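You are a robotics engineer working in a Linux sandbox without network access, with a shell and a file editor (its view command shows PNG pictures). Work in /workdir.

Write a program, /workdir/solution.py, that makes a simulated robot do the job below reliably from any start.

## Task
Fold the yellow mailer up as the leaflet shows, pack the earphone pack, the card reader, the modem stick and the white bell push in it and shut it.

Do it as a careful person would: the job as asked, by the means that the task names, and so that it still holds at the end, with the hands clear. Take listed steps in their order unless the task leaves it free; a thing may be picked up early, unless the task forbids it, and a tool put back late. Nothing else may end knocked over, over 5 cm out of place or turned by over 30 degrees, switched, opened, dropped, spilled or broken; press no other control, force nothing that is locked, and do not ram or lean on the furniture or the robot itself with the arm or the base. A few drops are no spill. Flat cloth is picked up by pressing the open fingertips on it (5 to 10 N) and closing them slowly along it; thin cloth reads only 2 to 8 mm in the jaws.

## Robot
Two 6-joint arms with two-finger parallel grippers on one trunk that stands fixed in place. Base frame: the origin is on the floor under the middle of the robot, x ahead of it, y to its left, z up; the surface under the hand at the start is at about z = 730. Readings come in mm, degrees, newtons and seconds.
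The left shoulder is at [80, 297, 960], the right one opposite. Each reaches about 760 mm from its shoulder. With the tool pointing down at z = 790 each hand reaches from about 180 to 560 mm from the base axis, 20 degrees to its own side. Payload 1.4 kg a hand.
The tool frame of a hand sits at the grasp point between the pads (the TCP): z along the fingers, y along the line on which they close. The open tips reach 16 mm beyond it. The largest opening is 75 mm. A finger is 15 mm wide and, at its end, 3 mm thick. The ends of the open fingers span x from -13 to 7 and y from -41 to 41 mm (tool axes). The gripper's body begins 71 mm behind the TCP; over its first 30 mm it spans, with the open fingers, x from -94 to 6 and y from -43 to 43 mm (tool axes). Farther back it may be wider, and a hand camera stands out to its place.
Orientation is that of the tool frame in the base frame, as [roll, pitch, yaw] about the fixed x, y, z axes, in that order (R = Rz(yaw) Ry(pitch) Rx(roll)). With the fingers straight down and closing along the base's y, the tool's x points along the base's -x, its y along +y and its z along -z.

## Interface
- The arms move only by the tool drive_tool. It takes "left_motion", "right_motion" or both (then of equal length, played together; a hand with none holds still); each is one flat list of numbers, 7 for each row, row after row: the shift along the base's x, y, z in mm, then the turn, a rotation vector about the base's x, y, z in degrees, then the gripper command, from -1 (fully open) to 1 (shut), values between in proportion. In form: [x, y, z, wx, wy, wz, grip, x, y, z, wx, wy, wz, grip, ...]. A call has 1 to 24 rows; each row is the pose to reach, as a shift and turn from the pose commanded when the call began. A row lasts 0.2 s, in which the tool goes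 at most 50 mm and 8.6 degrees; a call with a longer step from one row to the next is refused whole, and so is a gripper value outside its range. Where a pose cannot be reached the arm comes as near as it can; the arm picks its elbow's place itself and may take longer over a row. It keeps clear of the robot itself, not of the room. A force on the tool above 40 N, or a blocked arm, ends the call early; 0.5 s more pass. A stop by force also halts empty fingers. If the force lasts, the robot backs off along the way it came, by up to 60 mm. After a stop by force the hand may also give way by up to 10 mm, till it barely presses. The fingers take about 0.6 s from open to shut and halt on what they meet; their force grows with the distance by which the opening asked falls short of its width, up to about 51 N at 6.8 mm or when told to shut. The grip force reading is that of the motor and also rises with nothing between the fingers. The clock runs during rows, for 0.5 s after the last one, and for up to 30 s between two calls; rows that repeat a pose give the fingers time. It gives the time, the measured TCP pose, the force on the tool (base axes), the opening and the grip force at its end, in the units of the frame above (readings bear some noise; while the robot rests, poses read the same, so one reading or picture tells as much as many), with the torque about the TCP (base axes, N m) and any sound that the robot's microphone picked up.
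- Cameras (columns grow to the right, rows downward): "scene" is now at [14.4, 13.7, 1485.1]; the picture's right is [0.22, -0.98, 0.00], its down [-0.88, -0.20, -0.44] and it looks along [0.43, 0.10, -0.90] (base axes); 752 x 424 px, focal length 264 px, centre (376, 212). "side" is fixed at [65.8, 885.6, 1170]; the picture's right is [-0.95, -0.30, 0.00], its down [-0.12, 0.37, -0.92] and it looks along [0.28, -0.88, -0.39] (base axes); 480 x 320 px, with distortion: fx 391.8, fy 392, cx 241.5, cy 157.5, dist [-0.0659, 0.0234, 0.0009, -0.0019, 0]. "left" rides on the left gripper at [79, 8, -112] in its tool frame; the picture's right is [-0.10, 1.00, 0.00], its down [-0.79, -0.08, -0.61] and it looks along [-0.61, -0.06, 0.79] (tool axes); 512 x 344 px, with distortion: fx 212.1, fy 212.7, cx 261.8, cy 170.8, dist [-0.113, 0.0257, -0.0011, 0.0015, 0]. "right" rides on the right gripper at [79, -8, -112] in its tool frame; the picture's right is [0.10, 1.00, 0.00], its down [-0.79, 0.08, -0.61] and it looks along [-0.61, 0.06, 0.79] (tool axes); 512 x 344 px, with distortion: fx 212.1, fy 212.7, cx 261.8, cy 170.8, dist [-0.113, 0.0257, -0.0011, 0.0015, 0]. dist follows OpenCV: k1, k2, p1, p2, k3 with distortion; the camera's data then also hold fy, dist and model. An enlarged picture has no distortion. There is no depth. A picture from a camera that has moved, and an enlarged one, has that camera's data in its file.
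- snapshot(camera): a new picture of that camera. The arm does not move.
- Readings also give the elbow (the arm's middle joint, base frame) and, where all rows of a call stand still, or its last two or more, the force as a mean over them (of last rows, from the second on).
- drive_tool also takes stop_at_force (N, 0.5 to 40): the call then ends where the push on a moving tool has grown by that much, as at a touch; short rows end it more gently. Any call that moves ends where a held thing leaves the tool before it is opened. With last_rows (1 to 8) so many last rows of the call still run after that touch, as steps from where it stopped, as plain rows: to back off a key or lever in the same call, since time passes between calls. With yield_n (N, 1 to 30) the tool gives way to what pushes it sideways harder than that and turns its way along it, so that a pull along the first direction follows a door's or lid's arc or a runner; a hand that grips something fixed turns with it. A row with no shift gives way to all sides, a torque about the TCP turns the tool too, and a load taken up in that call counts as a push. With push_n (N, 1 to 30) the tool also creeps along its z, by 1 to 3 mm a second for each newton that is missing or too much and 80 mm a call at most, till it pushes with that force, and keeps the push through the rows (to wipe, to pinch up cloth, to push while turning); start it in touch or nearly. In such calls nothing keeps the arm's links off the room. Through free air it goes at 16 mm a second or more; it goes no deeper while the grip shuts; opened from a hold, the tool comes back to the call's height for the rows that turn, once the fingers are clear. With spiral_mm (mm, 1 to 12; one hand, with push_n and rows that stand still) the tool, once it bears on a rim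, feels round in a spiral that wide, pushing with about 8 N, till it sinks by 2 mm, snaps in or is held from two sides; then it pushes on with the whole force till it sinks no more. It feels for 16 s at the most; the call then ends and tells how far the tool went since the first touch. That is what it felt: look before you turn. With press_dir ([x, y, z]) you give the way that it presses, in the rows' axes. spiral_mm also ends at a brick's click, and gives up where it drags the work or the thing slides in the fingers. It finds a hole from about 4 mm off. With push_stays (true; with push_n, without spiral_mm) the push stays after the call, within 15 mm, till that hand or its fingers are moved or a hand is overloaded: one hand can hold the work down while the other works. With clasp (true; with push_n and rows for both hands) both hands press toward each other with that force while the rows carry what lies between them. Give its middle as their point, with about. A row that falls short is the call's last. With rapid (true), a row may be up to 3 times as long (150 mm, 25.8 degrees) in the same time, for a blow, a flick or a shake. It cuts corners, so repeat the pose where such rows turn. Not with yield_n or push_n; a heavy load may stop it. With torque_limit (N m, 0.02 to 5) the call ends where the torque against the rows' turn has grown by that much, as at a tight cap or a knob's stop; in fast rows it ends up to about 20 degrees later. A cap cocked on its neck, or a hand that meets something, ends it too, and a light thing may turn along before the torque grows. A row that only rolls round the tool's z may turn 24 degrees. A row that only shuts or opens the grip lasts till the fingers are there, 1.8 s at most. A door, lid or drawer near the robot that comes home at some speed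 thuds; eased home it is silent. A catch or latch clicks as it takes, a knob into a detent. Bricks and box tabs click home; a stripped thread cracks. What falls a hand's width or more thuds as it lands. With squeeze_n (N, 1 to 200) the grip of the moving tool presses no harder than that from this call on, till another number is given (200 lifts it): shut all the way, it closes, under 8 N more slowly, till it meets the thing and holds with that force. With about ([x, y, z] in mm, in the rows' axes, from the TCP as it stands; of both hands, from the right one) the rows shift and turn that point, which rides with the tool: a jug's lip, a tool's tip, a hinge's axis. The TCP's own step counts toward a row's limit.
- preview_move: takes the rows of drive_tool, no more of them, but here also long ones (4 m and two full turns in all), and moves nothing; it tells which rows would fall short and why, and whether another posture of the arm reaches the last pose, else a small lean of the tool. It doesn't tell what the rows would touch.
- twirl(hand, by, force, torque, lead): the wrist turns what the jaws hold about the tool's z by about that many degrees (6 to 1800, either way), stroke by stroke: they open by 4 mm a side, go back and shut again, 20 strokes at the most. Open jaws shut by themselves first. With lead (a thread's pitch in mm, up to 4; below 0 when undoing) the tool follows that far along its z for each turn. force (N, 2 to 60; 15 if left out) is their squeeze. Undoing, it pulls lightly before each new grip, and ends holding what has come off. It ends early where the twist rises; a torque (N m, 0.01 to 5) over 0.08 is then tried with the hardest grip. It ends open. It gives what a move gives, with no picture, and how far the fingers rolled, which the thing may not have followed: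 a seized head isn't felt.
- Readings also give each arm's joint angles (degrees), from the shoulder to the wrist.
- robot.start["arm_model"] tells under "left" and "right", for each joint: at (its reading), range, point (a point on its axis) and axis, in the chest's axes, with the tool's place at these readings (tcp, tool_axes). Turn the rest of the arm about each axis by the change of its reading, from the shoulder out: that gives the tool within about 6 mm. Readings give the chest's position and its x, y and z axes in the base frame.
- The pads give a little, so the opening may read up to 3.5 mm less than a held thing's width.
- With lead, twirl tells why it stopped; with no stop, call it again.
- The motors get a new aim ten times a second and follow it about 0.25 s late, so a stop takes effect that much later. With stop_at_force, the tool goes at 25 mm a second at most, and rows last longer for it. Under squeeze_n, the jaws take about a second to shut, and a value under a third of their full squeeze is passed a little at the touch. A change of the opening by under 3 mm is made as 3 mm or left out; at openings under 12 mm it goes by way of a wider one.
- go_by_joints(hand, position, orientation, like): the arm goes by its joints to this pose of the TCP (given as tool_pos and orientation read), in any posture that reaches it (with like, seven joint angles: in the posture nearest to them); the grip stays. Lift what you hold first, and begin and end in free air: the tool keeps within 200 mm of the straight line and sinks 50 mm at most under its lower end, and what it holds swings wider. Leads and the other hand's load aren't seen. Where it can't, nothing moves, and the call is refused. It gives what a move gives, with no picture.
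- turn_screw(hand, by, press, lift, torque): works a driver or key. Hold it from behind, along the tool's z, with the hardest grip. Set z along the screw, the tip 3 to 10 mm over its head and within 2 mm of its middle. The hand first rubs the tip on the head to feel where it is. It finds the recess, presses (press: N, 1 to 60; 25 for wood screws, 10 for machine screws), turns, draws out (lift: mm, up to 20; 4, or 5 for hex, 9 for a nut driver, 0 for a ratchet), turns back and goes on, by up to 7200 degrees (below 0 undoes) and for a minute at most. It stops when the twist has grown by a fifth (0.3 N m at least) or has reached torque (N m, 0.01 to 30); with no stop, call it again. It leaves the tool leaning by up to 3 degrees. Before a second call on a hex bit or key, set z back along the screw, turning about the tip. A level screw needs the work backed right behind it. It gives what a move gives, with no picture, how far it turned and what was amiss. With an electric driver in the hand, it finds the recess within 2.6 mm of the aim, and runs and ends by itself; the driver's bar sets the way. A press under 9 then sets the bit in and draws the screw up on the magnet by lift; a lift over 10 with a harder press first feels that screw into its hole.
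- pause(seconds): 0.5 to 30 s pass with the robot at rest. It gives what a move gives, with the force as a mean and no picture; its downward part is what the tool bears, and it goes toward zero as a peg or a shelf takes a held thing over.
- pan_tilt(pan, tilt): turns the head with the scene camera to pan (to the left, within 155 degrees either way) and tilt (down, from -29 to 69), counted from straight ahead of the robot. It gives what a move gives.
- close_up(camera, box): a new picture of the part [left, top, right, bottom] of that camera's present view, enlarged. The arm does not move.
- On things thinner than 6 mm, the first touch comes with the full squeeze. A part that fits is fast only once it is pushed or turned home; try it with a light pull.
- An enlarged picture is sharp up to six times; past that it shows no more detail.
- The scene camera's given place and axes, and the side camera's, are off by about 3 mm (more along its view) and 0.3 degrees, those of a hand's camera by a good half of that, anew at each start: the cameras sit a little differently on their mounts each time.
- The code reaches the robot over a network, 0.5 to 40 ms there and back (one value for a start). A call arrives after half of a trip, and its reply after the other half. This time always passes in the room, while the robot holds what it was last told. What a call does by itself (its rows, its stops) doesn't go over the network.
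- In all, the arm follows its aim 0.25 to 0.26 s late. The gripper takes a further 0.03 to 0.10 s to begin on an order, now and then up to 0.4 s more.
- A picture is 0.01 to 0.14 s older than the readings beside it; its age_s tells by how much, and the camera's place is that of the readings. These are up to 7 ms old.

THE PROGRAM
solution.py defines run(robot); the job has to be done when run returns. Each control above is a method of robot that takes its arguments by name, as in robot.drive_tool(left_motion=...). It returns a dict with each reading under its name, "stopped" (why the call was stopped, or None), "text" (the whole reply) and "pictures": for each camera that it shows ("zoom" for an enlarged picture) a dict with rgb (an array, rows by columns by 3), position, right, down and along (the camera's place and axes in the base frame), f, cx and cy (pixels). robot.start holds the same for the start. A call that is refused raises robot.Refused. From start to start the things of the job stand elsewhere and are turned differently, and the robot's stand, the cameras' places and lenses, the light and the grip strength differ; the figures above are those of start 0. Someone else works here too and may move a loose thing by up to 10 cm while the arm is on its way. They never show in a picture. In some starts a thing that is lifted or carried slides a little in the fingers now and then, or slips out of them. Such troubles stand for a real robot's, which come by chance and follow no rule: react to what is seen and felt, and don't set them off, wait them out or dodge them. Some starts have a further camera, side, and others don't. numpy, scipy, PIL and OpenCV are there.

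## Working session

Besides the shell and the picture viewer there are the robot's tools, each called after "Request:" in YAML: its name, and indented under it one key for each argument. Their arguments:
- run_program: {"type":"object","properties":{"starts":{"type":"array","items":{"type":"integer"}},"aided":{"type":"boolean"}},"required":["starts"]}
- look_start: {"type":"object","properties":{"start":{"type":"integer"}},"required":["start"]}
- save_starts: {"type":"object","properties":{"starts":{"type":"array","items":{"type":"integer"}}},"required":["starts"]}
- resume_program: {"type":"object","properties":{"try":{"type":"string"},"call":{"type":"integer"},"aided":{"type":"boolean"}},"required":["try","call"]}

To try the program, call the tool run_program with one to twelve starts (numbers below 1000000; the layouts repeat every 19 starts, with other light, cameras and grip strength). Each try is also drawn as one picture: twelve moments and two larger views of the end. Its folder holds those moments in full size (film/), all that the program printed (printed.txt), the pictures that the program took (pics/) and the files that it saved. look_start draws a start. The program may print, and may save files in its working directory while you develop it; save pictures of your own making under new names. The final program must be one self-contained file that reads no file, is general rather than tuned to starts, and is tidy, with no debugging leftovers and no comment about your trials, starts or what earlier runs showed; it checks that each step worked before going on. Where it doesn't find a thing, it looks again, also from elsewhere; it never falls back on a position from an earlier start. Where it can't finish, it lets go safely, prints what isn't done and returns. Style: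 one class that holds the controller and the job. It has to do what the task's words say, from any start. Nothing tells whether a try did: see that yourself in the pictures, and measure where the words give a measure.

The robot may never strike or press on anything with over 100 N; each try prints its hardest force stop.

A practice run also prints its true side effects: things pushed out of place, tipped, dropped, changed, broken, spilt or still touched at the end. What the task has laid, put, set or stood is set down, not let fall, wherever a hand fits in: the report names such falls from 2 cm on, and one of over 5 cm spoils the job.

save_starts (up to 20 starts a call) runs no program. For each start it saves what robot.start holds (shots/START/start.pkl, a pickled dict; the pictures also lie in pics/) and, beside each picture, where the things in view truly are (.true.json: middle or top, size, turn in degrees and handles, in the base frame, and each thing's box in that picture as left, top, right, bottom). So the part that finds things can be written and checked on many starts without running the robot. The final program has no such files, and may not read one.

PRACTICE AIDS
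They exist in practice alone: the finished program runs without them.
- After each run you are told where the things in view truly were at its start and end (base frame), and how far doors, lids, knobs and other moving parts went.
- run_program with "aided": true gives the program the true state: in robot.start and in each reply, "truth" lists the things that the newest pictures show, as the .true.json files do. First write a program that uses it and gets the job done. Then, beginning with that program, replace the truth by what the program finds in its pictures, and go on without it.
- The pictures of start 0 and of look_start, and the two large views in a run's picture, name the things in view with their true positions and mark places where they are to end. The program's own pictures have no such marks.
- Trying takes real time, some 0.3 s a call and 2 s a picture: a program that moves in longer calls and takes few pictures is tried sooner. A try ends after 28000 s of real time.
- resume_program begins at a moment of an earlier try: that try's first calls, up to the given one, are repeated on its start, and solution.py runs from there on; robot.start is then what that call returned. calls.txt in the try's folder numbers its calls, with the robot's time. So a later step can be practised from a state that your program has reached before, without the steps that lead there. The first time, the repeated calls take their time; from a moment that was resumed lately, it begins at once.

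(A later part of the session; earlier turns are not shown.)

```bash
cd /workdir && wc -l src/*.py && cat src/0_head.py src/1_motion.py
```

```text
  367 src/0_head.py
  166 src/1_motion.py
  231 src/2_vision.py
  132 src/3_hands.py
  210 src/4_walls.py
  180 src/5_sides.py
  313 src/6_pack.py
   88 src/7_shut.py
   31 src/8_run.py
 1718 total
"""Fold the yellow mailer, pack the four things in it and shut it.

Lengths are in mm, angles in degrees, forces in N. The mailer's own frame has its origin on the table
under the middle of the base, x toward the lid and y to the left. Moves are written for the left hand
and mirrored for the right one.
"""
import contextlib
import itertools
import re
from collections import namedtuple

import cv2
import numpy as np
from scipy.spatial.transform import Rotation

LEFT, RIGHT = 'left', 'right'
HANDS = (LEFT, RIGHT)
SIDE = {LEFT: 1, RIGHT: -1}
OTHER = {LEFT: RIGHT, RIGHT: LEFT}
TABLE = 730.0
CARD = 3.0
FULL = 75.0
TABS = 2
WORK_POSE = np.array([372.0, 0, 0])
SHUTTING_POSE = np.array([408.0, 0, 0])
LEAST_ROOM = 595
OWN_BODY = np.array([[168, 430, 875], [168, -430, 875], [60, -430, 875], [60, 430, 875.0]])
LINK = np.vstack([np.eye(3), -np.eye(3)]) * 55
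GRIPPER = np.array([(x, side * y, z) for side in (1, -1) for x, y, z in
                    ((0, 45, 20), (-98, 70, -45), (10, 70, -45), (-98, 45, -105),
                     (98, 25, -95), (98, 25, -130), (-44, 40, -200))])
# What a pixel shows: no mailer, a face, a cut edge or a step in shading; and the cost of drawing one where another is seen.
BARE, FACE, CUT, STEP, HIDDEN = range(5)
MISMATCH = np.array([[0, 1, 0.5, 1], [1, 0, 0.8, 0.6], [0.8, 0.5, 0, 0.3], [1, 0.1, 0.4, 0]])
DOWN = np.diag([-1.0, 1.0, -1.0])

JOINT_LOW = np.array([-146, -86, 36, -86, 4, -116.0])
JOINT_HIGH = np.array([171, 116, 173, 86, 176, 116.0])
ELBOW_SPARE = np.array([0, 0, 8, 0, 0, 0.0])
JOINT_HOME = np.array([0, 0, 90, 90, 90, 0.0])
JOINT_POINTS = np.array([[60, 0, 919.1], [80, 0, 960], [80, 0, 1224], [325, 0, 1284], [364.5, 0, 1210], [325, 0, 1174.7]])
STIFFNESS = np.array([80, 75, 80, 20, 20, 20.0])
STICTION = np.array([0.24, 0.74, 0.57, 0.48, 0.44, 0.48])
ARM_PRIOR = np.array([3] * 6 + [6, 6, 3] + [2.5] * 3 + [0.5, 0.5, 0.7])

# A fingertip's place: point, the tool's rotation, opening, the tip's shift along the jaws, push.
Aim = namedtuple('Aim', 'point rotation opening shift force')
Panel = namedtuple('Panel', 'parent hinge axis outline')
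# A fold: a point on the crease, and the way that the flap points at 0 and at 90 degrees.
Fold = namedtuple('Fold', 'point outward up')
# A thing's length, width and height; the middle of its near side in the box; the hand's tilt from the lid and its lean.
Thing = namedtuple('Thing', 'size place tilt lean')
Sighting = namedtuple('Sighting', 'score x y yaw size')
X, Y, Z = np.eye(3)

THINGS = {'modem stick': Thing((78, 28, 16), (26, 43), -21, 14), 'white bell push': Thing((70, 30, 18), (24, -42), -21, 20),
          'card reader': Thing((58, 36, 16), (-22, 39), -5, 13), 'earphone pack': Thing((60, 40, 17), (-24, -31), -5, 11)}
CELL = 2.0
PLAN = np.arange(40, 880, CELL), np.arange(-700, 700, CELL)
PLAN_HEIGHT = 10


def rot(vector):
    return cv2.Rodrigues(np.radians(np.array(vector, float)))[0]


def rx(angle):
    return rot([angle, 0, 0])


def ry(angle):
    return rot([0, angle, 0])


def rz(angle):
    return rot([0, 0, angle])


def rotvec(matrix):
    return np.degrees(Rotation.from_matrix(matrix).as_rotvec())


def sin(angle):
    return np.sin(np.radians(angle))


def cos(angle):
    return np.cos(np.radians(angle))


def unit(vector):
    return vector / max(np.linalg.norm(vector), 1e-6)


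def between(a, b, part):
    """The aim that lies this part of the way from one aim to another."""
    turn = rot(part * rotvec(b.rotation @ a.rotation.T)) @ a.rotation
    return Aim(*[u + part * (v - u) for u, v in zip(a, b)])._replace(rotation=turn)


def chain(hand, joints):
    """The tool's place and rotation, and a point on each joint's axis and that axis."""
    side = SIDE[hand]
    homes = JOINT_POINTS + [0, 300 * side, 0]
    directions = np.array([[0, 0, -side], [0, 1, 0], [0, 1, 0], [0, 1, 0], [side, 0, 0], [0, 0, side]], float)
    turn, shift, points, axes = np.eye(3), np.zeros(3), [], []
    for home, direction, angle in zip(homes, directions, joints - JOINT_HOME):
        points.append(turn @ home + shift)
        axes.append(turn @ direction)
        step = rot(direction * angle)
        shift = shift + turn @ (home - step @ home)
        turn = turn @ step
    return turn @ [281, 300 * side, 1043.7] + shift, turn @ DOWN, np.array(points), np.array(axes)


def inverse(hand, point, rotation, tip, joints):
    """Joint angles near the given ones that bring a tip of the tool to a point. At a joint's limit the tool leans."""
    for _ in range(40):
        at, turn, points, axes = chain(hand, joints)
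        at = at + turn @ tip
        miss = np.r_[point - at, 25 * np.radians(rotvec(rotation @ turn.T))]
        jacobian = np.vstack([np.cross(axes, at - points).T, 25 * axes.T])
        for _ in range(2):
            step = np.degrees(np.linalg.solve(jacobian.T @ jacobian + 4 * np.eye(6), jacobian.T @ miss))
            jacobian[:, np.where(step < 0, joints <= JOINT_LOW, joints >= JOINT_HIGH)] = 0
        if np.abs(step).max() < 0.005:
            break
        joints = np.clip(joints + step * min(1, 15 / np.abs(step).max()), JOINT_LOW, JOINT_HIGH)
    return joints


def arm_errors(hand, joints, camera=False):
    """How joint offsets, a shifted base, a shifted camera and a tilted base displace and turn the tool or its camera."""
    at, turn, points, axes = chain(hand, joints)
    shift = np.hstack([np.radians(np.cross(axes, at - points).T), np.eye(3), camera * turn,
                       np.radians(np.cross(np.eye(3), at - points[0]).T)])
    return np.vstack([shift, np.hstack([axes.T, np.zeros((3, 6)), np.eye(3)])])


def mailer_panels():
    """The flat blank as a tree of hinged panels."""
    def mirrored(outline):
        return [(x, -y) for x, y in reversed(outline)]

    def both(outline):
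        return outline + mirrored(outline)

    panels = {
        'base': Panel(None, (0, 0), (1, 0), both([(-61.5, 98.2), (61.5, 98.2)])),
        'front': Panel('base', (-61.5, 0), (0, 1), both(
            [(-113.5, 2), (-115, 5.6), (-118.6, 9.2), (-124.3, 11), (-124.3, 95.3), (-61.5, 95.3)])),
        'back': Panel('base', (61.5, 0), (0, -1), both([(61.5, 95.3), (124.5, 95.3)])),
        'lid': Panel('back', (124.5, 0), (0, -1), both([(124.5, 87.7), (243.5, 87.7)])),
        'flap': Panel('lid', (243.5, 0), (0, -1), both(
            [(243.5, 82.3), (279, 82.3), (287.5, 80.5), (294.5, 76), (299, 69), (300.8, 60.5)])),
    }
    for hand, side in SIDE.items():
        for name, parent, y, outline in (
                ('front ear', 'front', 95.3,
                 [(-122.3, 95.3), (-120.3, 127), (-106.5, 152.3), (-69, 152.3), (-64.3, 148), (-64.3, 95.3)]),
                ('back ear', 'back', 95.3,
                 [(64.5, 95.3), (64.5, 148), (69, 152.3), (106.5, 152.3), (120.5, 127), (122.3, 95.3)]),
                ('wing', 'lid', 87.7, [(127, 87.7), (128.7, 96), (132.8, 105), (140, 114), (152, 125), (165, 133.5),
                                       (178, 140.7), (218.8, 140.7), (237.4, 87.7)]),
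                ('outer', 'base', 98.2,
                 [(-61.5, 98.2), (-63.2, 104), (-63.2, 161.5), (63.2, 161.5), (63.2, 104), (61.5, 98.2)]),
                ('top', hand + ' outer', 161.5, [(-58.8, 161.5), (-58.6, 168.3), (58.6, 168.3), (58.8, 161.5)]),
                ('inner', hand + ' top', 168.3, [(-58.6, 168.3), (-55.7, 229), (55.7, 229), (58.6, 168.3)])):
            panels[f'{hand} {name}'] = Panel(parent, (0, y * side), (side, 0), outline if side > 0 else mirrored(outline))
    return {name: panel._replace(outline=np.array(panel.outline, float)) for name, panel in panels.items()}


PANELS = mailer_panels()


def panel_frames(pose, angles):
    """For each panel the rotation and shift that take the flat blank's points to the base frame."""
    frames = {'base': (rz(pose[2]), np.array([pose[0], pose[1], TABLE + CARD / 2]))}
    for name, panel in PANELS.items():
        if panel.parent:
            turn, shift = frames[panel.parent]
            fold, hinge = rot(np.r_[panel.axis, 0] * angles.get(name, 0)), np.r_[panel.hinge, 0]
            frames[name] = turn @ fold, shift + turn @ (hinge - fold @ hinge)
    return frames


def on_flap(fold, angle, radius, gap=0.0):
    """A point on a turned flap's outer face or a gap off it, and the ways along the flap and into the fold."""
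    along = cos(angle) * fold.outward + sin(angle) * fold.up
    inward = cos(angle) * fold.up - sin(angle) * fold.outward
    return fold.point + radius * along - (CARD / 2 + gap) * inward, along, inward


SIDE_FOLD = Fold(np.array([0, 98.2, CARD / 2]), Y, Z)


def wall_fold(end, y):
    """The front (-1) or back (1) wall's fold."""
    return Fold(np.array([61.5 * end, y, CARD / 2]), end * X, Z)


def base_fold(y):
    """The back crease, with the base as the part that turns."""
    return wall_fold(1, y)._replace(outward=-X)


def lid_fold(y):
    return Fold(np.array([61.5, y, 64.5]), Z, -X)


def flap_fold(lid, y):
    return Fold(*on_flap(lid_fold(y), lid, 119, -CARD / 2))


def ear_fold(end, wall, height):
    point, _, inward = on_flap(wall_fold(end, 95.3), wall, height, -CARD / 2)
    return Fold(point, Y, inward)


def wing_fold(lid, height):
    point, _, inward = on_flap(lid_fold(87.7), lid, height, -CARD / 2)
    return Fold(point, Y, inward)


def inside(outline, points):
    a, b, x, y = outline, np.roll(outline, -1, 0), points[..., :1], points[..., 1:2]
    with np.errstate(all='ignore'):
        crossing = a[:, 0] + (y - a[:, 1]) * (b[:, 0] - a[:, 0]) / (b[:, 1] - a[:, 1])
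        return (((a[:, 1] > y) != (b[:, 1] > y)) & (x < crossing)).sum(-1) % 2 == 1


def rim(outline, step):
    """Points along an outline, each with its outward direction."""
    after = np.roll(outline, -1, 0)
    sense = np.sign(np.sum(outline[:, 0] * after[:, 1] - outline[:, 1] * after[:, 0]))
    rows = []
    for a, b in zip(outline, after):
        length = np.linalg.norm(b - a)
        count, (x, y) = int(round(length / step)), sense * (b - a) / length
        rows += [np.r_[a + (b - a) * (i + 0.5) / count, y, -x] for i in range(count)]
    return np.array(rows)


def blank_rim(step):
    """The same for the outer edge of the whole flat blank, without the tabs."""
    rows = np.vstack([rim(panel.outline, step) for panel in PANELS.values()])
    for reach in (1.5, 5.5):
        rows = rows[~np.any([inside(p.outline, rows[:, :2] + reach * rows[:, 2:]) for p in PANELS.values()], 0)]
    return rows[~((np.abs(rows[:, 1]) > 228) & (np.abs(np.abs(rows[:, 0]) - 32) < 14))]


BLANK_EDGE = blank_rim(10)[:, :2]


def blank_at(pose):
    """Points on the flat blank's edge in the base frame."""
    return BLANK_EDGE @ rz(pose[2])[:, :2].T + [pose[0], pose[1], TABLE]


def project(picture, points):
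    offset = points - picture['position']
    depth = offset @ picture['along']
    depth = np.where(depth > 5, depth, np.nan)
    x, y = offset @ picture['right'] / depth, offset @ picture['down'] / depth
    if picture.get('dist') is not None:
        k1, k2, p1, p2, k3 = picture['dist']
        r = x * x + y * y
        gain = 1 + k1 * r + k2 * r * r + k3 * r ** 3
        x, y = x * gain + 2 * p1 * x * y + p2 * (r + 2 * x * x), y * gain + p1 * (r + 2 * y * y) + 2 * p2 * x * y
    return np.stack([picture['cx'] + picture['f'] * x, picture['cy'] + picture.get('fy', picture['f']) * y], -1) - 0.5


def displaced(picture, change, about):
    """The picture with its camera shifted by change[:3] and turned by change[3:] about a point."""
    turn = rot(change[3:])
    axes = {key: turn @ picture[key] for key in ('right', 'down', 'along')}
    return {**picture, **axes, 'position': about + change[:3] + turn @ (picture['position'] - about)}


def sample(image, pixels):
    pixels = np.nan_to_num(pixels, nan=-9).astype(np.float32)
    return cv2.remap(image, pixels[..., 0], pixels[..., 1], cv2.INTER_LINEAR,
                     borderMode=cv2.BORDER_CONSTANT, borderValue=(np.nan,) * 4)


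def side_states(hand):
    """How a side may be at rest: from flat, over sprung back by more or less, to latched."""
    states = [dict(zip((f'{hand} outer', f'{hand} top', f'{hand} inner'), angles)) for angles in
              ((0, 0, 0), (18, 0, 0), (40, 0, 0), (50, 20, 5), (52, 22, 52), (51, 41, 67), (90, 88, 92))]
    return states[:-1] + [states[-1] | dict.fromkeys(('front', 'back', f'{hand} front ear', f'{hand} back ear'), 90)]


def cut_edges(name):
    """Which sides of a panel's outline are cut, not creased."""
    outline = PANELS[name].outline
    middles = (outline + np.roll(outline, -1, 0)) / 2
    creases = [panel for other, panel in PANELS.items() if panel.parent and name in (other, panel.parent)]
    return np.all([np.abs((middles - panel.hinge) @ panel.axis[::-1]) > 0.1 for panel in creases], 0)


CUTS = {name: cut_edges(name) for name in PANELS}
LAYERS = sorted(PANELS, key=lambda name: 'base outer front back lid flap ear top inner wing'.index(name.split()[-1]))


def drawing(picture, pose, angles):
    """What each pixel would show of the mailer. Panels seen from inside go first, in the order of their layers."""
    frames, faces = panel_frames(pose, angles), []
    for layer, name in enumerate(LAYERS):
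        turn, shift = frames[name]
        facing = np.sign((picture['position'] - shift) @ turn[:, 2])
        outline = PANELS[name].outline @ turn[:, :2].T + shift
        faces.append((-facing, facing * layer, name, outline[:, None] + np.outer([facing, -facing], CARD / 2 * turn[:, 2])))
    faces.sort()
    pixels = (16 * project(picture, np.vstack([face[-1] for face in faces]))).astype(np.int32)
    kinds = np.full(picture['rgb'].shape[:2], BARE, np.uint8)
    for *_, name, corners in faces:
        ends, pixels = pixels[:len(corners)], pixels[len(corners):]
        cv2.fillPoly(kinds, list(np.hstack([ends, np.vstack([ends[1:], ends[:1]])[:, ::-1]])[CUTS[name]]), CUT, shift=4)
        cv2.fillPoly(kinds, [ends[:, 0].copy()], FACE, shift=4)
        cv2.polylines(kinds, [ends[:, 0].copy()], True, STEP, shift=4)
    return kinds


def misfit(picture, pose, angles):
    """Roughly the number of pixels that speak against this state of the mailer."""
    return np.sum(MISMATCH * cv2.calcHist([drawing(picture, pose, angles), picture['kinds']], [0, 1], None, [4, 4], [0, 4, 0, 4]))


def corners_of(thing):
    box = np.array(list(itertools.product((-0.5, 0.5), (-0.5, 0.5), (0, 1)))) * thing.size
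    return box @ rz(thing.yaw).T + [thing.x, thing.y, TABLE]


def lying_at(thing, pose, place):
    """A thing as it lies crosswise, with the middle of its near side at a place in the frame of a pose."""
    x, y, _ = rz(pose[2]) @ [place[0] + thing.size[1] / 2, place[1], 0] + pose
    return thing._replace(x=x, y=y, yaw=pose[2] + 90)


def overlap(thing, other, along, across):
    """Whether a thing reaches into another's outline, widened by these margins."""
    outlines = [cv2.convexHull(np.float32(corners_of(each)[:, :2]))
                for each in (thing, other._replace(size=np.add(other.size, [2 * along, 2 * across, 0])))]
    return cv2.intersectConvexConvex(*outlines)[0] > 0


def on_plan(camera, points):
    """The outline that these points cover in the view from above, in sixteenths of a cell."""
    rays = points - camera
    spots = camera + rays * (TABLE + PLAN_HEIGHT - camera[2]) / rays[:, 2:]
    return cv2.convexHull(np.int32(16 * (spots[:, 1::-1] - [PLAN[1][0], PLAN[0][0]]) / CELL))


def clearance(aim, points):
    """Roughly how far the nearest of the points is from the fingers, the gripper's body, its camera and the wrist."""
    x, y, z = ((points - aim.point) @ aim.rotation).T
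    out = np.abs(y) - aim.opening / 2
    parts = ([z, -z - 62, x - 7, 0.6 * z - 0.8 * x - 6, -out, out - 3 + 0.37 * z],
             [z + 62, -z - 140, x - 7, -x - 94, out - 28], [z + 113, -z - 143, x - 94, -x, np.abs(y) - 22],
             [z + 145, np.hypot(x + 44, y) - 75])
    return min(np.max(part, 0).min() for part in parts)


class Unfinished(Exception):
    """A step that did not work."""


class MailerJob:
    def __init__(self, robot):
        self.robot = robot
        self.now = robot.start
        self.pose = np.zeros(3)
        self.angles = {name: 0.0 for name, panel in PANELS.items() if panel.parent}
        self.things = {}
        self.laid_in = set()
        self.scene = self.ignored = None
        self.scene_error = np.zeros(6)
        self.arm = {hand: np.zeros(len(ARM_PRIOR)) for hand in HANDS}
        self.ordered = {hand: self.read_tool(hand) for hand in HANDS}
        self.aims, self.joints, self.slack = {}, {}, {}
        self.adrift = set()
        self.carrying = False
        self.loose_tabs, self.seated = 0, False
        self.room = None
        for hand in HANDS:
            self.take_reading(hand)

    # ------------------------------------------------------------------ moving the arms

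    def call(self, control, **arguments):
        try:
            reply = getattr(self.robot, control)(**arguments)
        except self.robot.Refused as refusal:
            self.break_off(str(refusal))
        if 'left_tool_pos' in reply:
            self.now = reply
        self.loose_tabs -= str(reply.get('heard')).count('click')
        return reply

    def read_joints(self, hand):
        return np.delete(self.now[hand + '_joint angles'], 2)

    def read_tool(self, hand):
        turn = Rotation.from_euler('xyz', self.now[hand + '_orientation'], degrees=True).as_matrix()
        return np.array(self.now[hand + '_tool_pos'], float), turn

    def true_tool(self, hand):
        place, turn = self.read_tool(hand)
        error = arm_errors(hand, self.read_joints(hand)) @ self.arm[hand]
        return place + error[:3], rot(error[3:]) @ turn

    def take_reading(self, hand):
        """Plan on from where the hand is."""
        place, turn = self.true_tool(hand)
        opening = self.aims[hand].opening if hand in self.aims else FULL
        self.aims[hand] = Aim(place + turn @ [-1, 0, 16], turn, opening, 0, np.zeros(3))
        self.joints[hand] = self.read_joints(hand)
        self.slack[hand] = np.zeros(6)

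    def break_off(self, reason):
        self.adrift.update(HANDS)
        self.carrying = False
        for hand in HANDS:
            self.take_reading(hand)
        raise Unfinished(reason)

    def aim(self, hand, point, angles, opening=0, finger=0, force=(0, 0, 0), pose=None):
        """A fingertip's place in the mailer's frame, or in the frame of another pose on the table.

        angles: the yaw, the tilt of the jaws' line and the tilt about that line. At yaw 0 the jaws close
        along y and finger 1 is the outer one; at yaw -90 they close along x and finger 1 is the far one.
        """
        pose = self.pose if pose is None else pose
        mirror = np.diag([1, SIDE[hand], 1])
        frame = rz(pose[2]) @ mirror
        turn = frame @ rz(angles[0]) @ rx(-angles[1]) @ ry(-angles[2]) @ DOWN @ mirror
        return Aim(frame @ point + [pose[0], pose[1], TABLE], turn, opening, SIDE[hand] * finger * opening / 2, frame @ force)

    def tip(self, hand, finger=0):
        """Where that fingertip is now, in the same terms."""
        place, turn = self.true_tool(hand)
        point = place + turn @ [-1, SIDE[hand] * finger * self.now[hand + '_opening'] / 2, 16]
        return rz(-self.pose[2]) @ (point - [self.pose[0], self.pose[1], TABLE]) * [1, SIDE[hand], 1]

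    def miss(self, hand):
        """The way from where the aimed fingertip is to where it should be."""
        place, turn = self.true_tool(hand)
        return self.aims[hand].point - place - turn @ [-1, self.aims[hand].shift, 16]

    def order(self, hand, aim):
        """The pose to command so that the soft, sticking arm really comes to the aim and pushes as asked."""
        tip = np.array([-1, aim.shift, 16])
        error = arm_errors(hand, self.joints[hand]) @ self.arm[hand]
        rotation = rot(-error[3:]) @ aim.rotation
        joints = inverse(hand, aim.point - error[:3] + (rotation - aim.rotation) @ tip, rotation, tip, self.joints[hand])
        at, turn, points, axes = chain(hand, joints)
        joints = joints + np.degrees(np.cross(axes, at + turn @ tip - points) @ aim.force / 1000 / STIFFNESS)
        self.slack[hand] = np.clip(self.slack[hand] + (joints - self.joints[hand]) / 0.2, -1, 1)
        self.joints[hand] = joints = np.clip(joints, JOINT_LOW - ELBOW_SPARE, JOINT_HIGH)
        return chain(hand, joints + self.slack[hand] * STICTION)[:2]

    def move(self, paths, speed=1.0, wait=0, **options):
        """Take each hand through its aims, the hands in step with each other."""
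        paths = {hand: [path] if isinstance(path, Aim) else path for hand, path in paths.items()}
        rows = {hand: [] for hand in paths}
        for index in range(max(len(path) for path in paths.values())):
            legs = {hand: (self.aims[hand], path[min(index, len(path) - 1)]) for hand, path in paths.items()}
            count = int(np.ceil(max(max(np.linalg.norm(b.point - a.point) / 30, np.linalg.norm(b.force - a.force) / 8,
                                        np.linalg.norm(rotvec(b.rotation @ a.rotation.T)) / 6, 0.01)
                                    for a, b in legs.values()) / speed))
            for hand, (a, b) in legs.items():
                for part in np.linspace(0, 1, count + 1)[1:]:
                    aim = between(a, b, part)
                    rows[hand].append((*self.order(hand, aim), np.clip(aim.opening, 0, FULL)))
                self.aims[hand] = b
        self.drive({hand: path + path[-1:] * wait for hand, path in rows.items()}, **options)

    def eased(self, rows, scale):
        """The rows with more put in where a step would be too long for one."""
        eased = {hand: [(*self.ordered[hand], None)] for hand in rows}
        for row in zip(*rows.values()):
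            ways = [(path, at - path[-1][0], rotvec(to @ path[-1][1].T), opening)
                    for path, (at, to, opening) in zip(eased.values(), row)]
            longest = max(max(np.linalg.norm(shift) / 46, np.linalg.norm(turn) / 7.5) for _, shift, turn, _ in ways)
            parts = np.linspace(0, 1, int(longest / scale) + 2)[1:]
            for path, shift, turn, opening in ways:
                place, rotation, _ = path[-1]
                path += [(place + part * shift, rot(part * turn) @ rotation, opening) for part in parts]
        return {hand: path[1:] for hand, path in eased.items()}

    def drive(self, rows, **options):
        """Play rows of commanded poses. Card that springs out of the jaws is no reason to leave off.

        After a stop the robot counts on from the measured poses; after a row that fell short, from that row.
        """
        resumed, rapid, held = 0, 'push_n' not in options, dict(self.ordered)
        while any(rows.values()):
            rows, motions = self.eased(rows, 3 if rapid else 1), {}
            turned = [max(np.linalg.norm(rotvec(to @ self.ordered[hand][1].T)) for hand, (_, to, _) in zip(rows, row))
                      for row in zip(*rows.values())]
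            played = next((index for index, angle in enumerate(turned[:24]) if angle > 120), len(turned[:24]))
            for hand, path in rows.items():
                place, turn = self.ordered[hand]
                motions[hand + '_motion'] = [float(value) for at, to, opening in path[:played]
                                             for value in (*(at - place), *rotvec(to @ turn.T), 1 - 2 * opening / FULL)]
            reply = self.call('drive_tool', **motions, rapid=rapid, **options)
            stop = reply['stopped'] or '; '.join(f'{key} in {value}' for key, value in reply.items() if 'out of reach' in key)
            if row := re.search(r'row (\d+)', stop):
                played = int(np.clip(int(row[1]), 1, played))
            self.ordered.update({hand: path[played - 1][:2] for hand, path in rows.items()})
            for hand in HANDS:
                if reply['stopped'] or re.search(hand + r' hand out of reach.*short by \d\d', stop):
                    self.ordered[hand] = self.read_tool(hand)
            if stop:
                self.adrift.update(HANDS)
                if 'left the tool' not in stop or self.carrying or resumed > 3:
                    self.break_off(stop)
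                rows = {hand: rows.get(hand, [(*held[hand], self.aims[hand].opening)] * len(turned)) for hand in HANDS}
                played, resumed = played - 1, resumed + 1
            rows = {hand: path[played:] for hand, path in rows.items()}

    def parked(self, hand):
        return self.aim(hand, (300, 400, 170), (0, 0, 10), FULL, pose=np.zeros(3))

    def rest_exactly(self, hand):
        """Park by an absolute move, which also settles what the robot takes as its commanded pose."""
        aim = self.parked(hand)
        place, turn = self.order(hand, aim)
        self.call('go_by_joints', hand=hand, position=place.tolist(),
                  orientation=Rotation.from_matrix(turn).as_euler('xyz', degrees=True).tolist())
        self.aims[hand], self.ordered[hand] = aim, (place, turn)
        self.adrift.discard(hand)
```

```bash
cd /workdir && cat src/2_vision.py src/3_hands.py
```

```text
    # ------------------------------------------------------------------ seeing

    @staticmethod
    def with_colours(picture):
        picture = {key: np.array(value) if isinstance(value, list) else value for key, value in picture.items()}
        smooth = cv2.GaussianBlur(picture['rgb'].astype(np.float32), (0, 0), 0.7)
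        yellow = (smooth[..., 0] + smooth[..., 1]) / 2 - smooth[..., 2]
        overexposure = np.interp(smooth[..., 1], [170, 235, 255], [1, 1.4, 2.4]).astype(np.float32)
        chroma = overexposure * yellow / (smooth.mean(2) + 12)
        face = (chroma > 0.6) & (smooth[..., 1] > 0.55 * smooth[..., 0])
        return {**picture, 'smooth': smooth, 'yellow': yellow, 'chroma': chroma, 'value': smooth.max(2), 'face': face}

    def snapshot(self, camera):
        return self.with_colours(self.call('snapshot', camera=camera)['pictures'][camera])

    def trued(self, camera):
        """A picture with its camera where it has been found to be."""
        picture = self.snapshot(camera)
        if camera not in HANDS:
            return displaced(picture, self.scene_error, picture['position'])
        error = arm_errors(camera, self.read_joints(camera), camera=True) @ self.arm[camera]
        return displaced(picture, error, self.read_tool(camera)[0])

    def enlarged(self, points):
        """A close picture from the head of the part of the table that holds these points."""
        pixels = project(self.scene, points)
        size = np.array(self.scene['rgb'].shape[1::-1])
        half = size * min(0.5, np.max(np.ptp(pixels, axis=0) / 2 / size))
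        middle = np.clip((pixels.min(0) + pixels.max(0)) / 2, half, size - half)
        box = np.r_[middle - half, middle + half].round().astype(int).tolist()
        picture = self.with_colours(self.call('close_up', camera='scene', box=box)['pictures']['zoom'])
        return displaced(picture, self.scene_error, picture['position'])

    @staticmethod
    def from_above(picture, layer, xs, ys, height):
        grid = np.stack([*np.meshgrid(xs, ys, indexing='ij'), np.full((len(xs), len(ys)), TABLE + height)], -1)
        return sample(picture[layer], project(picture, grid))

    def find_blank(self, picture):
        """The flat blank's rough pose, by matching its shape with what is yellow."""
        cell, half = 5.0, 66
        xs, ys = np.arange(-250, 1000, cell), np.arange(-700, 700, cell)
        chroma, value = (np.nan_to_num(self.from_above(picture, layer, xs, ys, CARD)) for layer in ('chroma', 'value'))
        seen = np.where((chroma > 0.42) & (value > 90), 1, np.where(value > 70, -1, -0.2)).astype(np.float32)
        found = []
        for yaw in range(-90, 91, 3):
            shape = np.zeros((2 * half + 1,) * 2, np.uint8)
            for panel in PANELS.values():
                corners = panel.outline @ rz(yaw)[:2, :2].T / cell + half
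                cv2.fillPoly(shape, [(corners[:, ::-1] * 16).astype(np.int32)], 1, shift=4)
            template = 2 * shape.astype(np.float32) - cv2.dilate(shape, np.ones((9, 9), np.uint8))
            _, score, _, (column, row) = cv2.minMaxLoc(cv2.matchTemplate(seen, template, cv2.TM_CCORR))
            found.append((score / shape.sum(), xs[row + half], ys[column + half], yaw))
        score, *pose = max(found)
        return np.array(pose) if score > 0.5 else None

    @staticmethod
    def yellow_edges(picture, pixels, normals, reach):
        """How far along each normal the yellow ends, and whether it does."""
        steps = np.arange(-reach - 3, reach + 3.01, 0.5)
        lines = pixels[:, None] + steps[None, :, None] * normals[:, None]
        yellow, chroma, value = (sample(picture[layer], lines) for layer in ('yellow', 'chroma', 'value'))
        slope, steps = np.nan_to_num(yellow[:, 5:-7] - yellow[:, 7:-5]), steps[6:-6]
        border = (chroma[:, :-12] > 0.42) & (chroma[:, 12:] < 0.25) & (value[:, 12:] > 0.35 * value[:, :-12])
        score = np.where(border, slope, 0) * np.exp(-0.5 * (steps / (reach + 1)) ** 2)
        best, rows = score.argmax(1), np.arange(len(pixels))
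        found = (score[rows, best] > 8) & (best > 0) & (best < len(steps) - 1)
        best = np.clip(best, 1, len(steps) - 2)
        before, peak, after = (slope[rows, best + k] for k in (-1, 0, 1))
        fine = np.clip((before - after) / 2 / np.minimum(before - 2 * peak + after, -1e-6), -1, 1)
        return steps[best] + fine / 2, found

    def fit_flat(self, picture, model, spread, reaches):
        """Fit the flat blank's edge. model(x) gives the camera and the pose; returns x, its information, the points met."""
        edge = blank_rim(5)
        points, outward = np.c_[edge[:, :2], np.full(len(edge), CARD)], np.c_[edge[:, 2:], np.zeros(len(edge))]

        def pixels(x, shift=0):
            camera, pose = model(x)
            return project(camera, (points + shift) @ rz(pose[2]).T + [pose[0], pose[1], TABLE])

        x, prior = np.zeros(len(spread)), np.diag(np.array(spread, float) ** -2)
        for reach in reaches:
            at = pixels(x)
            normals = (pixels(x, np.cross([0, 0, 1], outward)) - at)[:, ::-1] * [1, -1]
            normals *= (np.sign(np.sum((pixels(x, outward) - at) * normals, 1)) / np.linalg.norm(normals, axis=1))[:, None]
            gaps, found = self.yellow_edges(picture, at, normals, reach)
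            jacobian = np.stack([np.sum((pixels(x + 0.05 * e) - at) * normals, 1) / 0.05 for e in np.eye(len(x))], 1)[found]
            gaps, step = gaps[found], np.zeros(len(x))
            for _ in range(6):
                weights = 1 / (1 + ((gaps - jacobian @ step) / (0.2 * reach + 0.2)) ** 2) / (0.25 * reach + 0.5) ** 2
                information = jacobian.T @ (jacobian * weights[:, None]) + prior
                step = np.linalg.solve(information, jacobian.T @ (weights * gaps) - prior @ x)
            x = x + step
        return x, information, int(np.sum(np.abs(gaps - jacobian @ step) < 1))

    def survey(self):
        """Find the flat blank and make it the mark that the head camera is trued by."""
        for pan, tilt in ((0, 62), (15, 55), (-15, 55)):
            self.call('pan_tilt', pan=pan, tilt=tilt)
            self.scene, self.scene_error = self.snapshot('scene'), np.zeros(6)
            rough = self.find_blank(self.scene)
            if rough is None:
                continue
            edge = blank_rim(20)
            picture = self.enlarged(np.c_[edge[:, :2] + 30 * edge[:, 2:], np.zeros(len(edge))] @ rz(rough[2]).T
                                    + [rough[0], rough[1], TABLE])
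            x, _, met = self.fit_flat(picture, lambda x: (displaced(picture, x[3:], picture['position']), rough + x[:3]),
                                      [30, 30, 10, 3, 3, 4, 0.4, 0.4, 0.4], (16, 10, 6, 4, 2, 2))
            if met > 120:
                self.pose, self.scene_error = rough + x[:3], x[3:]
                self.ignore_decoys()
                return
        raise Unfinished('the mailer was not found')

    def ignore_decoys(self):
        """Blank out the robot's own body and whatever else is yellow, such as the drawings on the leaflet."""
        picture = displaced(self.scene, self.scene_error, self.scene['position'])
        apart = cv2.dilate(drawing(picture, self.pose, self.angles), np.ones((11, 11))) == BARE
        self.ignored = cv2.dilate(np.uint8(apart & picture['face']), np.ones((5, 5)))
        cv2.fillPoly(self.ignored, [project(picture, OWN_BODY).astype(np.int32)], 1)

    def calibrate(self):
        """Learn from the hand cameras' views of the flat blank where the hands really are."""
        views = [((330, 50, 60), (-90, 0, 35)), ((400, 90, 60), (0, 10, 30)), ((440, 70, 90), (-70, 10, 20)),
                 ((350, 60, 70), (-30, -10, 0)), ((300, 230, 70), (-50, 0, 10)), ((380, 200, 70), (-15, 45, 30)),
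                 ((470, 220, 80), (-100, -10, 25)), ((290, 210, 90), (-5, 12, 0))]
        seen = {hand: [] for hand in HANDS}
        middle = np.array([0, self.pose[1] / 2, 0])
        for index in range(len(views)):
            self.move({hand: self.aim(hand, *views[(index + 4 * (hand == RIGHT)) % len(views)], FULL, pose=middle)
                       for hand in HANDS}, speed=2, wait=1)
            for hand in HANDS:
                picture, joints, place = self.snapshot(hand), self.read_joints(hand), self.read_tool(hand)[0]
                errors = arm_errors(hand, joints, camera=True)
                guess = errors @ self.arm[hand]
                x, information, met = self.fit_flat(picture, lambda x: (displaced(picture, guess + x, place), self.pose),
                                                    [15] * 3 + [5] * 3, (30, 20, 12, 8, 5, 3, 2, 2))
                self.note('view', hand, index, guess + x, x, met)
                if met > 50:
                    noise = 0.3 * np.linalg.inv(information) + np.diag([1.0] * 3 + [0.25] * 3) ** 2
                    seen[hand].append((errors, guess + x, np.linalg.inv(noise)))
                    self.arm[hand] = self.fit_arm(seen[hand])
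        for hand in HANDS:
            if len(seen[hand]) < 4:
                raise Unfinished(f'the {hand} hand camera does not show the mailer')

    @staticmethod
    def fit_arm(views):
        weights = np.ones(len(views))
        for _ in range(5):
            normal = sum(k * a.T @ w @ a for k, (a, y, w) in zip(weights, views)) + np.diag(ARM_PRIOR ** -2.0)
            fit = np.linalg.solve(normal, sum(k * a.T @ w @ y for k, (a, y, w) in zip(weights, views)))
            weights = [1 / (1 + (y - a @ fit) @ w @ (y - a @ fit) / 30) for a, y, w in views]
        return fit

    def with_kinds(self, picture):
        """Sort the pixels by what they show of the mailer."""
        face = picture['face']
        step = cv2.morphologyEx(np.log(picture['value'] + 20), cv2.MORPH_GRADIENT, np.ones((3, 3))) > 0.13
        dull = (picture['chroma'] > -0.03) | (picture['value'] < 45)
        near = cv2.dilate(face.astype(np.uint8), np.ones((9, 9))) > 0
        kinds = np.select([face & step, face, dull & near], [STEP, FACE, CUT], BARE).astype(np.uint8)
        views = displaced(self.scene, self.scene_error, self.scene['position']), picture
        warp = cv2.getPerspectiveTransform(*(np.float32(project(view, OWN_BODY)) for view in views))
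        kinds[cv2.warpPerspective(self.ignored, warp, kinds.shape[::-1]) > 0] = HIDDEN
        return {**picture, 'kinds': kinds}

    def fit_mailer(self, picture):
        """The pose and fold angles that explain the picture best, and the part of the mailer that is not seen there.

        What is hidden stays as expected.
        """
        expected = {**dict(zip(('x', 'y', 'yaw'), self.pose)), **self.angles}

        def cost(state):
            surprise = sum(np.log1p(((state[name] - angle) / 6) ** 2) for name, angle in self.angles.items())
            return misfit(picture, (state['x'], state['y'], state['yaw']), state) + 15 * surprise

        def jump(state, changes):
            return min([state] + [state | change for change in changes], key=cost)

        def descend(state, ways, steps):
            least = cost(state)
            for step, way, sign in itertools.product(steps, ways, (1, -1)):
                while True:
                    tried = state | {name: state[name] + sign * step * part for name, part in way.items()}
                    if not -9 < tried['lid'] < 93 or (value := cost(tried)) >= least:
                        break
                    state, least = tried, value
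            return state

        def loose(state):
            folded = [hand for hand in HANDS if state[f'{hand} outer'] > 30]
            sprung = [f'{hand} {part}' for hand in folded for part in ('outer', 'inner') if state[f'{hand} outer'] < 80]
            ears = [f'{hand} {wall} ear' for hand in HANDS for wall in ('front', 'back') if hand not in folded]
            walls = ['back', 'front', 'lid'][:2 + (state['back'] > 50)]
            return walls + sprung + ears if sprung + ears else ['lid', 'flap', 'left wing', 'right wing']

        shifts = [{'x': 1}, {'y': 1}, {'yaw': 0.5}]
        guesses = [[{}] + side_states(hand)[::6] * int(30 < expected[f'{hand} outer'] < 80) for hand in HANDS]
        state = min((descend(expected | left | right, shifts, (24, 12, 6))
                     for left, right in itertools.product(*guesses)), key=cost)
        for steps in ((24, 12, 6, 3), (4, 2), (2, 1, 0.5)):
            state = descend(state, shifts, steps)
            for hand in HANDS:
                if expected[f'{hand} top']:
                    state = jump(state, side_states(hand))
            for name in loose(state):
                if not name.endswith(('outer', 'inner')):
                    state = jump(state, [{name: angle} for angle in range(0, 94 if name == 'lid' else 106, 3)])
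            if 'flap' in loose(state):
                state = jump(state, [{'lid': lid, 'flap': flap} for lid in range(0, 91, 6) for flap in range(-40, 91, 10)])
                trades = [{'lid': 1, 'flap': 2}, {'lid': 1, 'flap': -2}, {'x': 1, 'lid': 0.5}]
            else:
                trades = [{'x': 1, 'front': -1, 'back': 0.3}] + [{'back': 1, 'lid': -1.4}] * ('lid' in loose(state))
            state = descend(state, shifts + [{name: 1} for name in loose(state)] + trades, steps[-3:])
        pose = np.array([state.pop(name) for name in ('x', 'y', 'yaw')])
        return pose, state, np.mean(picture['kinds'][drawing(picture, pose, state) == FACE] == BARE)

    def look(self):
        """See how the mailer lies and how far each of its flaps is folded."""
        for margin in (55, 160, 55):
            corners = np.vstack([PANELS[name].outline @ turn[:, :2].T + shift
                                 for name, (turn, shift) in panel_frames(self.pose, self.angles).items()])
            picture = self.enlarged(np.vstack([corners + margin * (X + Y), corners - margin * (X + Y)]))
            pose, self.angles, doubt = self.fit_mailer(self.with_kinds(picture))
            moved, self.pose = np.linalg.norm(pose - self.pose), pose
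            self.note('look', picture, doubt)
            if moved < 50 and doubt < 0.25:
                return
    # ------------------------------------------------------------------ ways of handling card

    @staticmethod
    def raised(aim, height):
        return aim._replace(point=aim.point + height * Z, force=np.zeros(3))

    @staticmethod
    def backed_off(aim, distance):
        return aim._replace(point=aim.point - distance * aim.rotation[:, 2], force=np.zeros(3))

    @staticmethod
    def above(aim, distance):
        """Backed off along the fingers, but no nearer to the robot's own body."""
        way = np.maximum(-distance * aim.rotation[:, 2], [0, -np.inf, 0])
        return aim._replace(point=aim.point + way, force=np.zeros(3))

    def standing_on(self, aim):
        """The aim raised so that the lowest corner of the fingertips, not their middle, comes to its height."""
        return self.raised(aim, 6.5 * abs(aim.rotation[2, 0]) + (aim.opening / 2 + 3) * abs(aim.rotation[2, 1]))

    def settle(self, *hands, within=3, most=5):
        """Lean harder toward the aims until the fingertips have got there, as seen from above."""
        given = {hand: self.aims[hand].force for hand in hands}
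        for _ in range(4):
            misses = {hand: self.miss(hand) * [1, 1, 0] for hand in hands}
            if max(np.linalg.norm(miss) for miss in misses.values()) < within:
                break
            self.move({hand: self.aims[hand]._replace(
                force=np.clip(self.aims[hand].force + 0.25 * miss, given[hand] - most, given[hand] + most))
                for hand, miss in misses.items()}, speed=0.3)

    def press(self, aims, push):
        """Come down gently and press toward the table."""
        self.move({hand: [self.above(aim, 110), self.above(aim, 30), self.raised(aim, 10)]
                   for hand, aim in aims.items()}, speed=2)
        self.move({hand: self.raised(aim, -2) for hand, aim in aims.items()}, speed=0.2)
        self.move({hand: aim._replace(force=-push * Z) for hand, aim in aims.items()}, speed=0.6)

    def hold(self, hand, x, y, angles, opening=0):
        self.press({hand: self.standing_on(self.aim(hand, (x, y, CARD), angles, opening))}, 19)
        self.st(hand, 'hold')

    @staticmethod
    def braced(hand, path, holding):
        """Paths for both hands: one works, and the other pushes back from where it holds the mailer."""
        return {hand: path, OTHER[hand]: [holding._replace(force=holding.force - 0.75 * aim.force * [1, 1, 0]) for aim in path]}

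    def let_go(self, *hands):
        aims = {hand: self.aims[hand] for hand in hands}
        self.move({hand: [aim._replace(force=aim.force * part) for part in (0.5, 0.2)]
                   + [self.raised(aim, 6), self.above(aim, 30), self.above(aim, 110)] for hand, aim in aims.items()})

    def shut_on_card(self, hand, aim):
        self.move({hand: aim._replace(opening=0)}, wait=4)
        if self.now[hand + '_opening'] < 1:
            raise Unfinished('the fingers closed beside the card')

    def pinch(self, hand, aim):
        """Come along a wall from its free edge and take it by its faces."""
        aim = aim._replace(opening=36)
        self.move({hand: [self.above(aim, 130), self.backed_off(aim, 55)]}, speed=2)
        self.move({hand: aim})
        self.shut_on_card(hand, aim)

    def unpinch(self, hand):
        aim = self.raised(self.aims[hand], 0)
        self.move({hand: aim}, speed=0.5)
        self.move({hand: aim._replace(opening=30)}, wait=2)
        self.move({hand: [self.backed_off(self.aims[hand], 50), self.above(self.aims[hand], 100)]})

    def crease(self, hand, fold, keys, push, opening=0, finger=0):
        """Fold a flap right over with a fingertip, keep it there until the crease has set, and let it come back.

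        keys: rows of the fold's angle, the fingertip's distance from the crease and the hand's three angles.
        """
        keys = np.array(keys, float)

        def aim(angle, lead=(0, 0)):
            radius, *angles = (np.interp(angle, keys[:, 0], column) for column in keys.T[1:])
            point, along, inward = on_flap(fold, angle, radius)
            return self.aim(hand, point, angles, opening, finger, lead[0] * along + lead[1] * inward)

        first, last = keys[[0, -1], 0]
        self.move({hand: [self.above(aim(first), 110), self.above(aim(first), 40)]}, speed=2)
        self.move({hand: aim(first)})
        lead, asked, wanted, reached = np.array([0, push], float), first, first + 25, [-180] * 3
        for _ in range(16):
            self.move({hand: [aim(key, lead) for key in keys[:, 0] if asked < key < wanted] + [aim(wanted, lead)]}, speed=0.7)
            out, up = np.array([fold.outward, fold.up]) @ (self.tip(hand, finger) - fold.point)
            radius = np.hypot(out, up)
            angle = (np.degrees(np.arctan2(up, out) + CARD / 2 / radius) + 90) % 360 - 90
            if angle > last - 3 or angle < reached[-3] + 4:
                break
            reached.append(angle)
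            miss = np.array([np.interp(wanted, keys[:, 0], keys[:, 1]) - radius, radius * np.radians(wanted - angle)])
            lead, asked, wanted = np.clip(lead + 0.12 * miss, [-3, 0], [3, 2 * push + 2]), wanted, min(angle + 20, last + 2)
        self.st(hand, 'creased %.0f r%.0f %s' % (angle, radius, lead), finger)
        self.call('pause', seconds=6)
        self.move({hand: [aim(back) for back in np.linspace(angle, angle / 2 - 8, 6)]}, speed=0.8)
        self.move({hand: self.backed_off(self.aims[hand], 100)}, speed=1.5)

    def park(self, *hands):
        self.move({hand: self.parked(hand) for hand in hands}, speed=2)
        for hand in self.adrift.intersection(hands):
            self.rest_exactly(hand)

    def clear_hands(self):
        """Let go of the mailer wherever the hands are, and take them away."""
        for hand in sorted(HANDS, key=lambda hand: -self.true_tool(hand)[0][2]):
            aim = self.aims[hand]
            if self.now[hand + '_opening'] > 1:
                aim = aim._replace(opening=max(aim.opening, self.now[hand + '_opening'] + 6, 24))
            for path in ([self.raised(aim, 2)] * 3 + [self.above(aim, 45)], self.raised(self.above(aim, 70), 60)):
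                with contextlib.suppress(Unfinished):
                    self.move({hand: path}, squeeze_n=200)
        self.park(*HANDS)

    def until(self, done, step, what, tries=3):
        """Do a step, and do it again if the camera does not show that it has worked."""
        for _ in range(tries):
            if done():
                return
            try:
                step()
                self.park(*HANDS)
            except Unfinished as trouble:
                print(f'{what}: {trouble}')
                self.clear_hands()
            self.look()
        if not done():
            raise Unfinished(f'{what} did not work')
```

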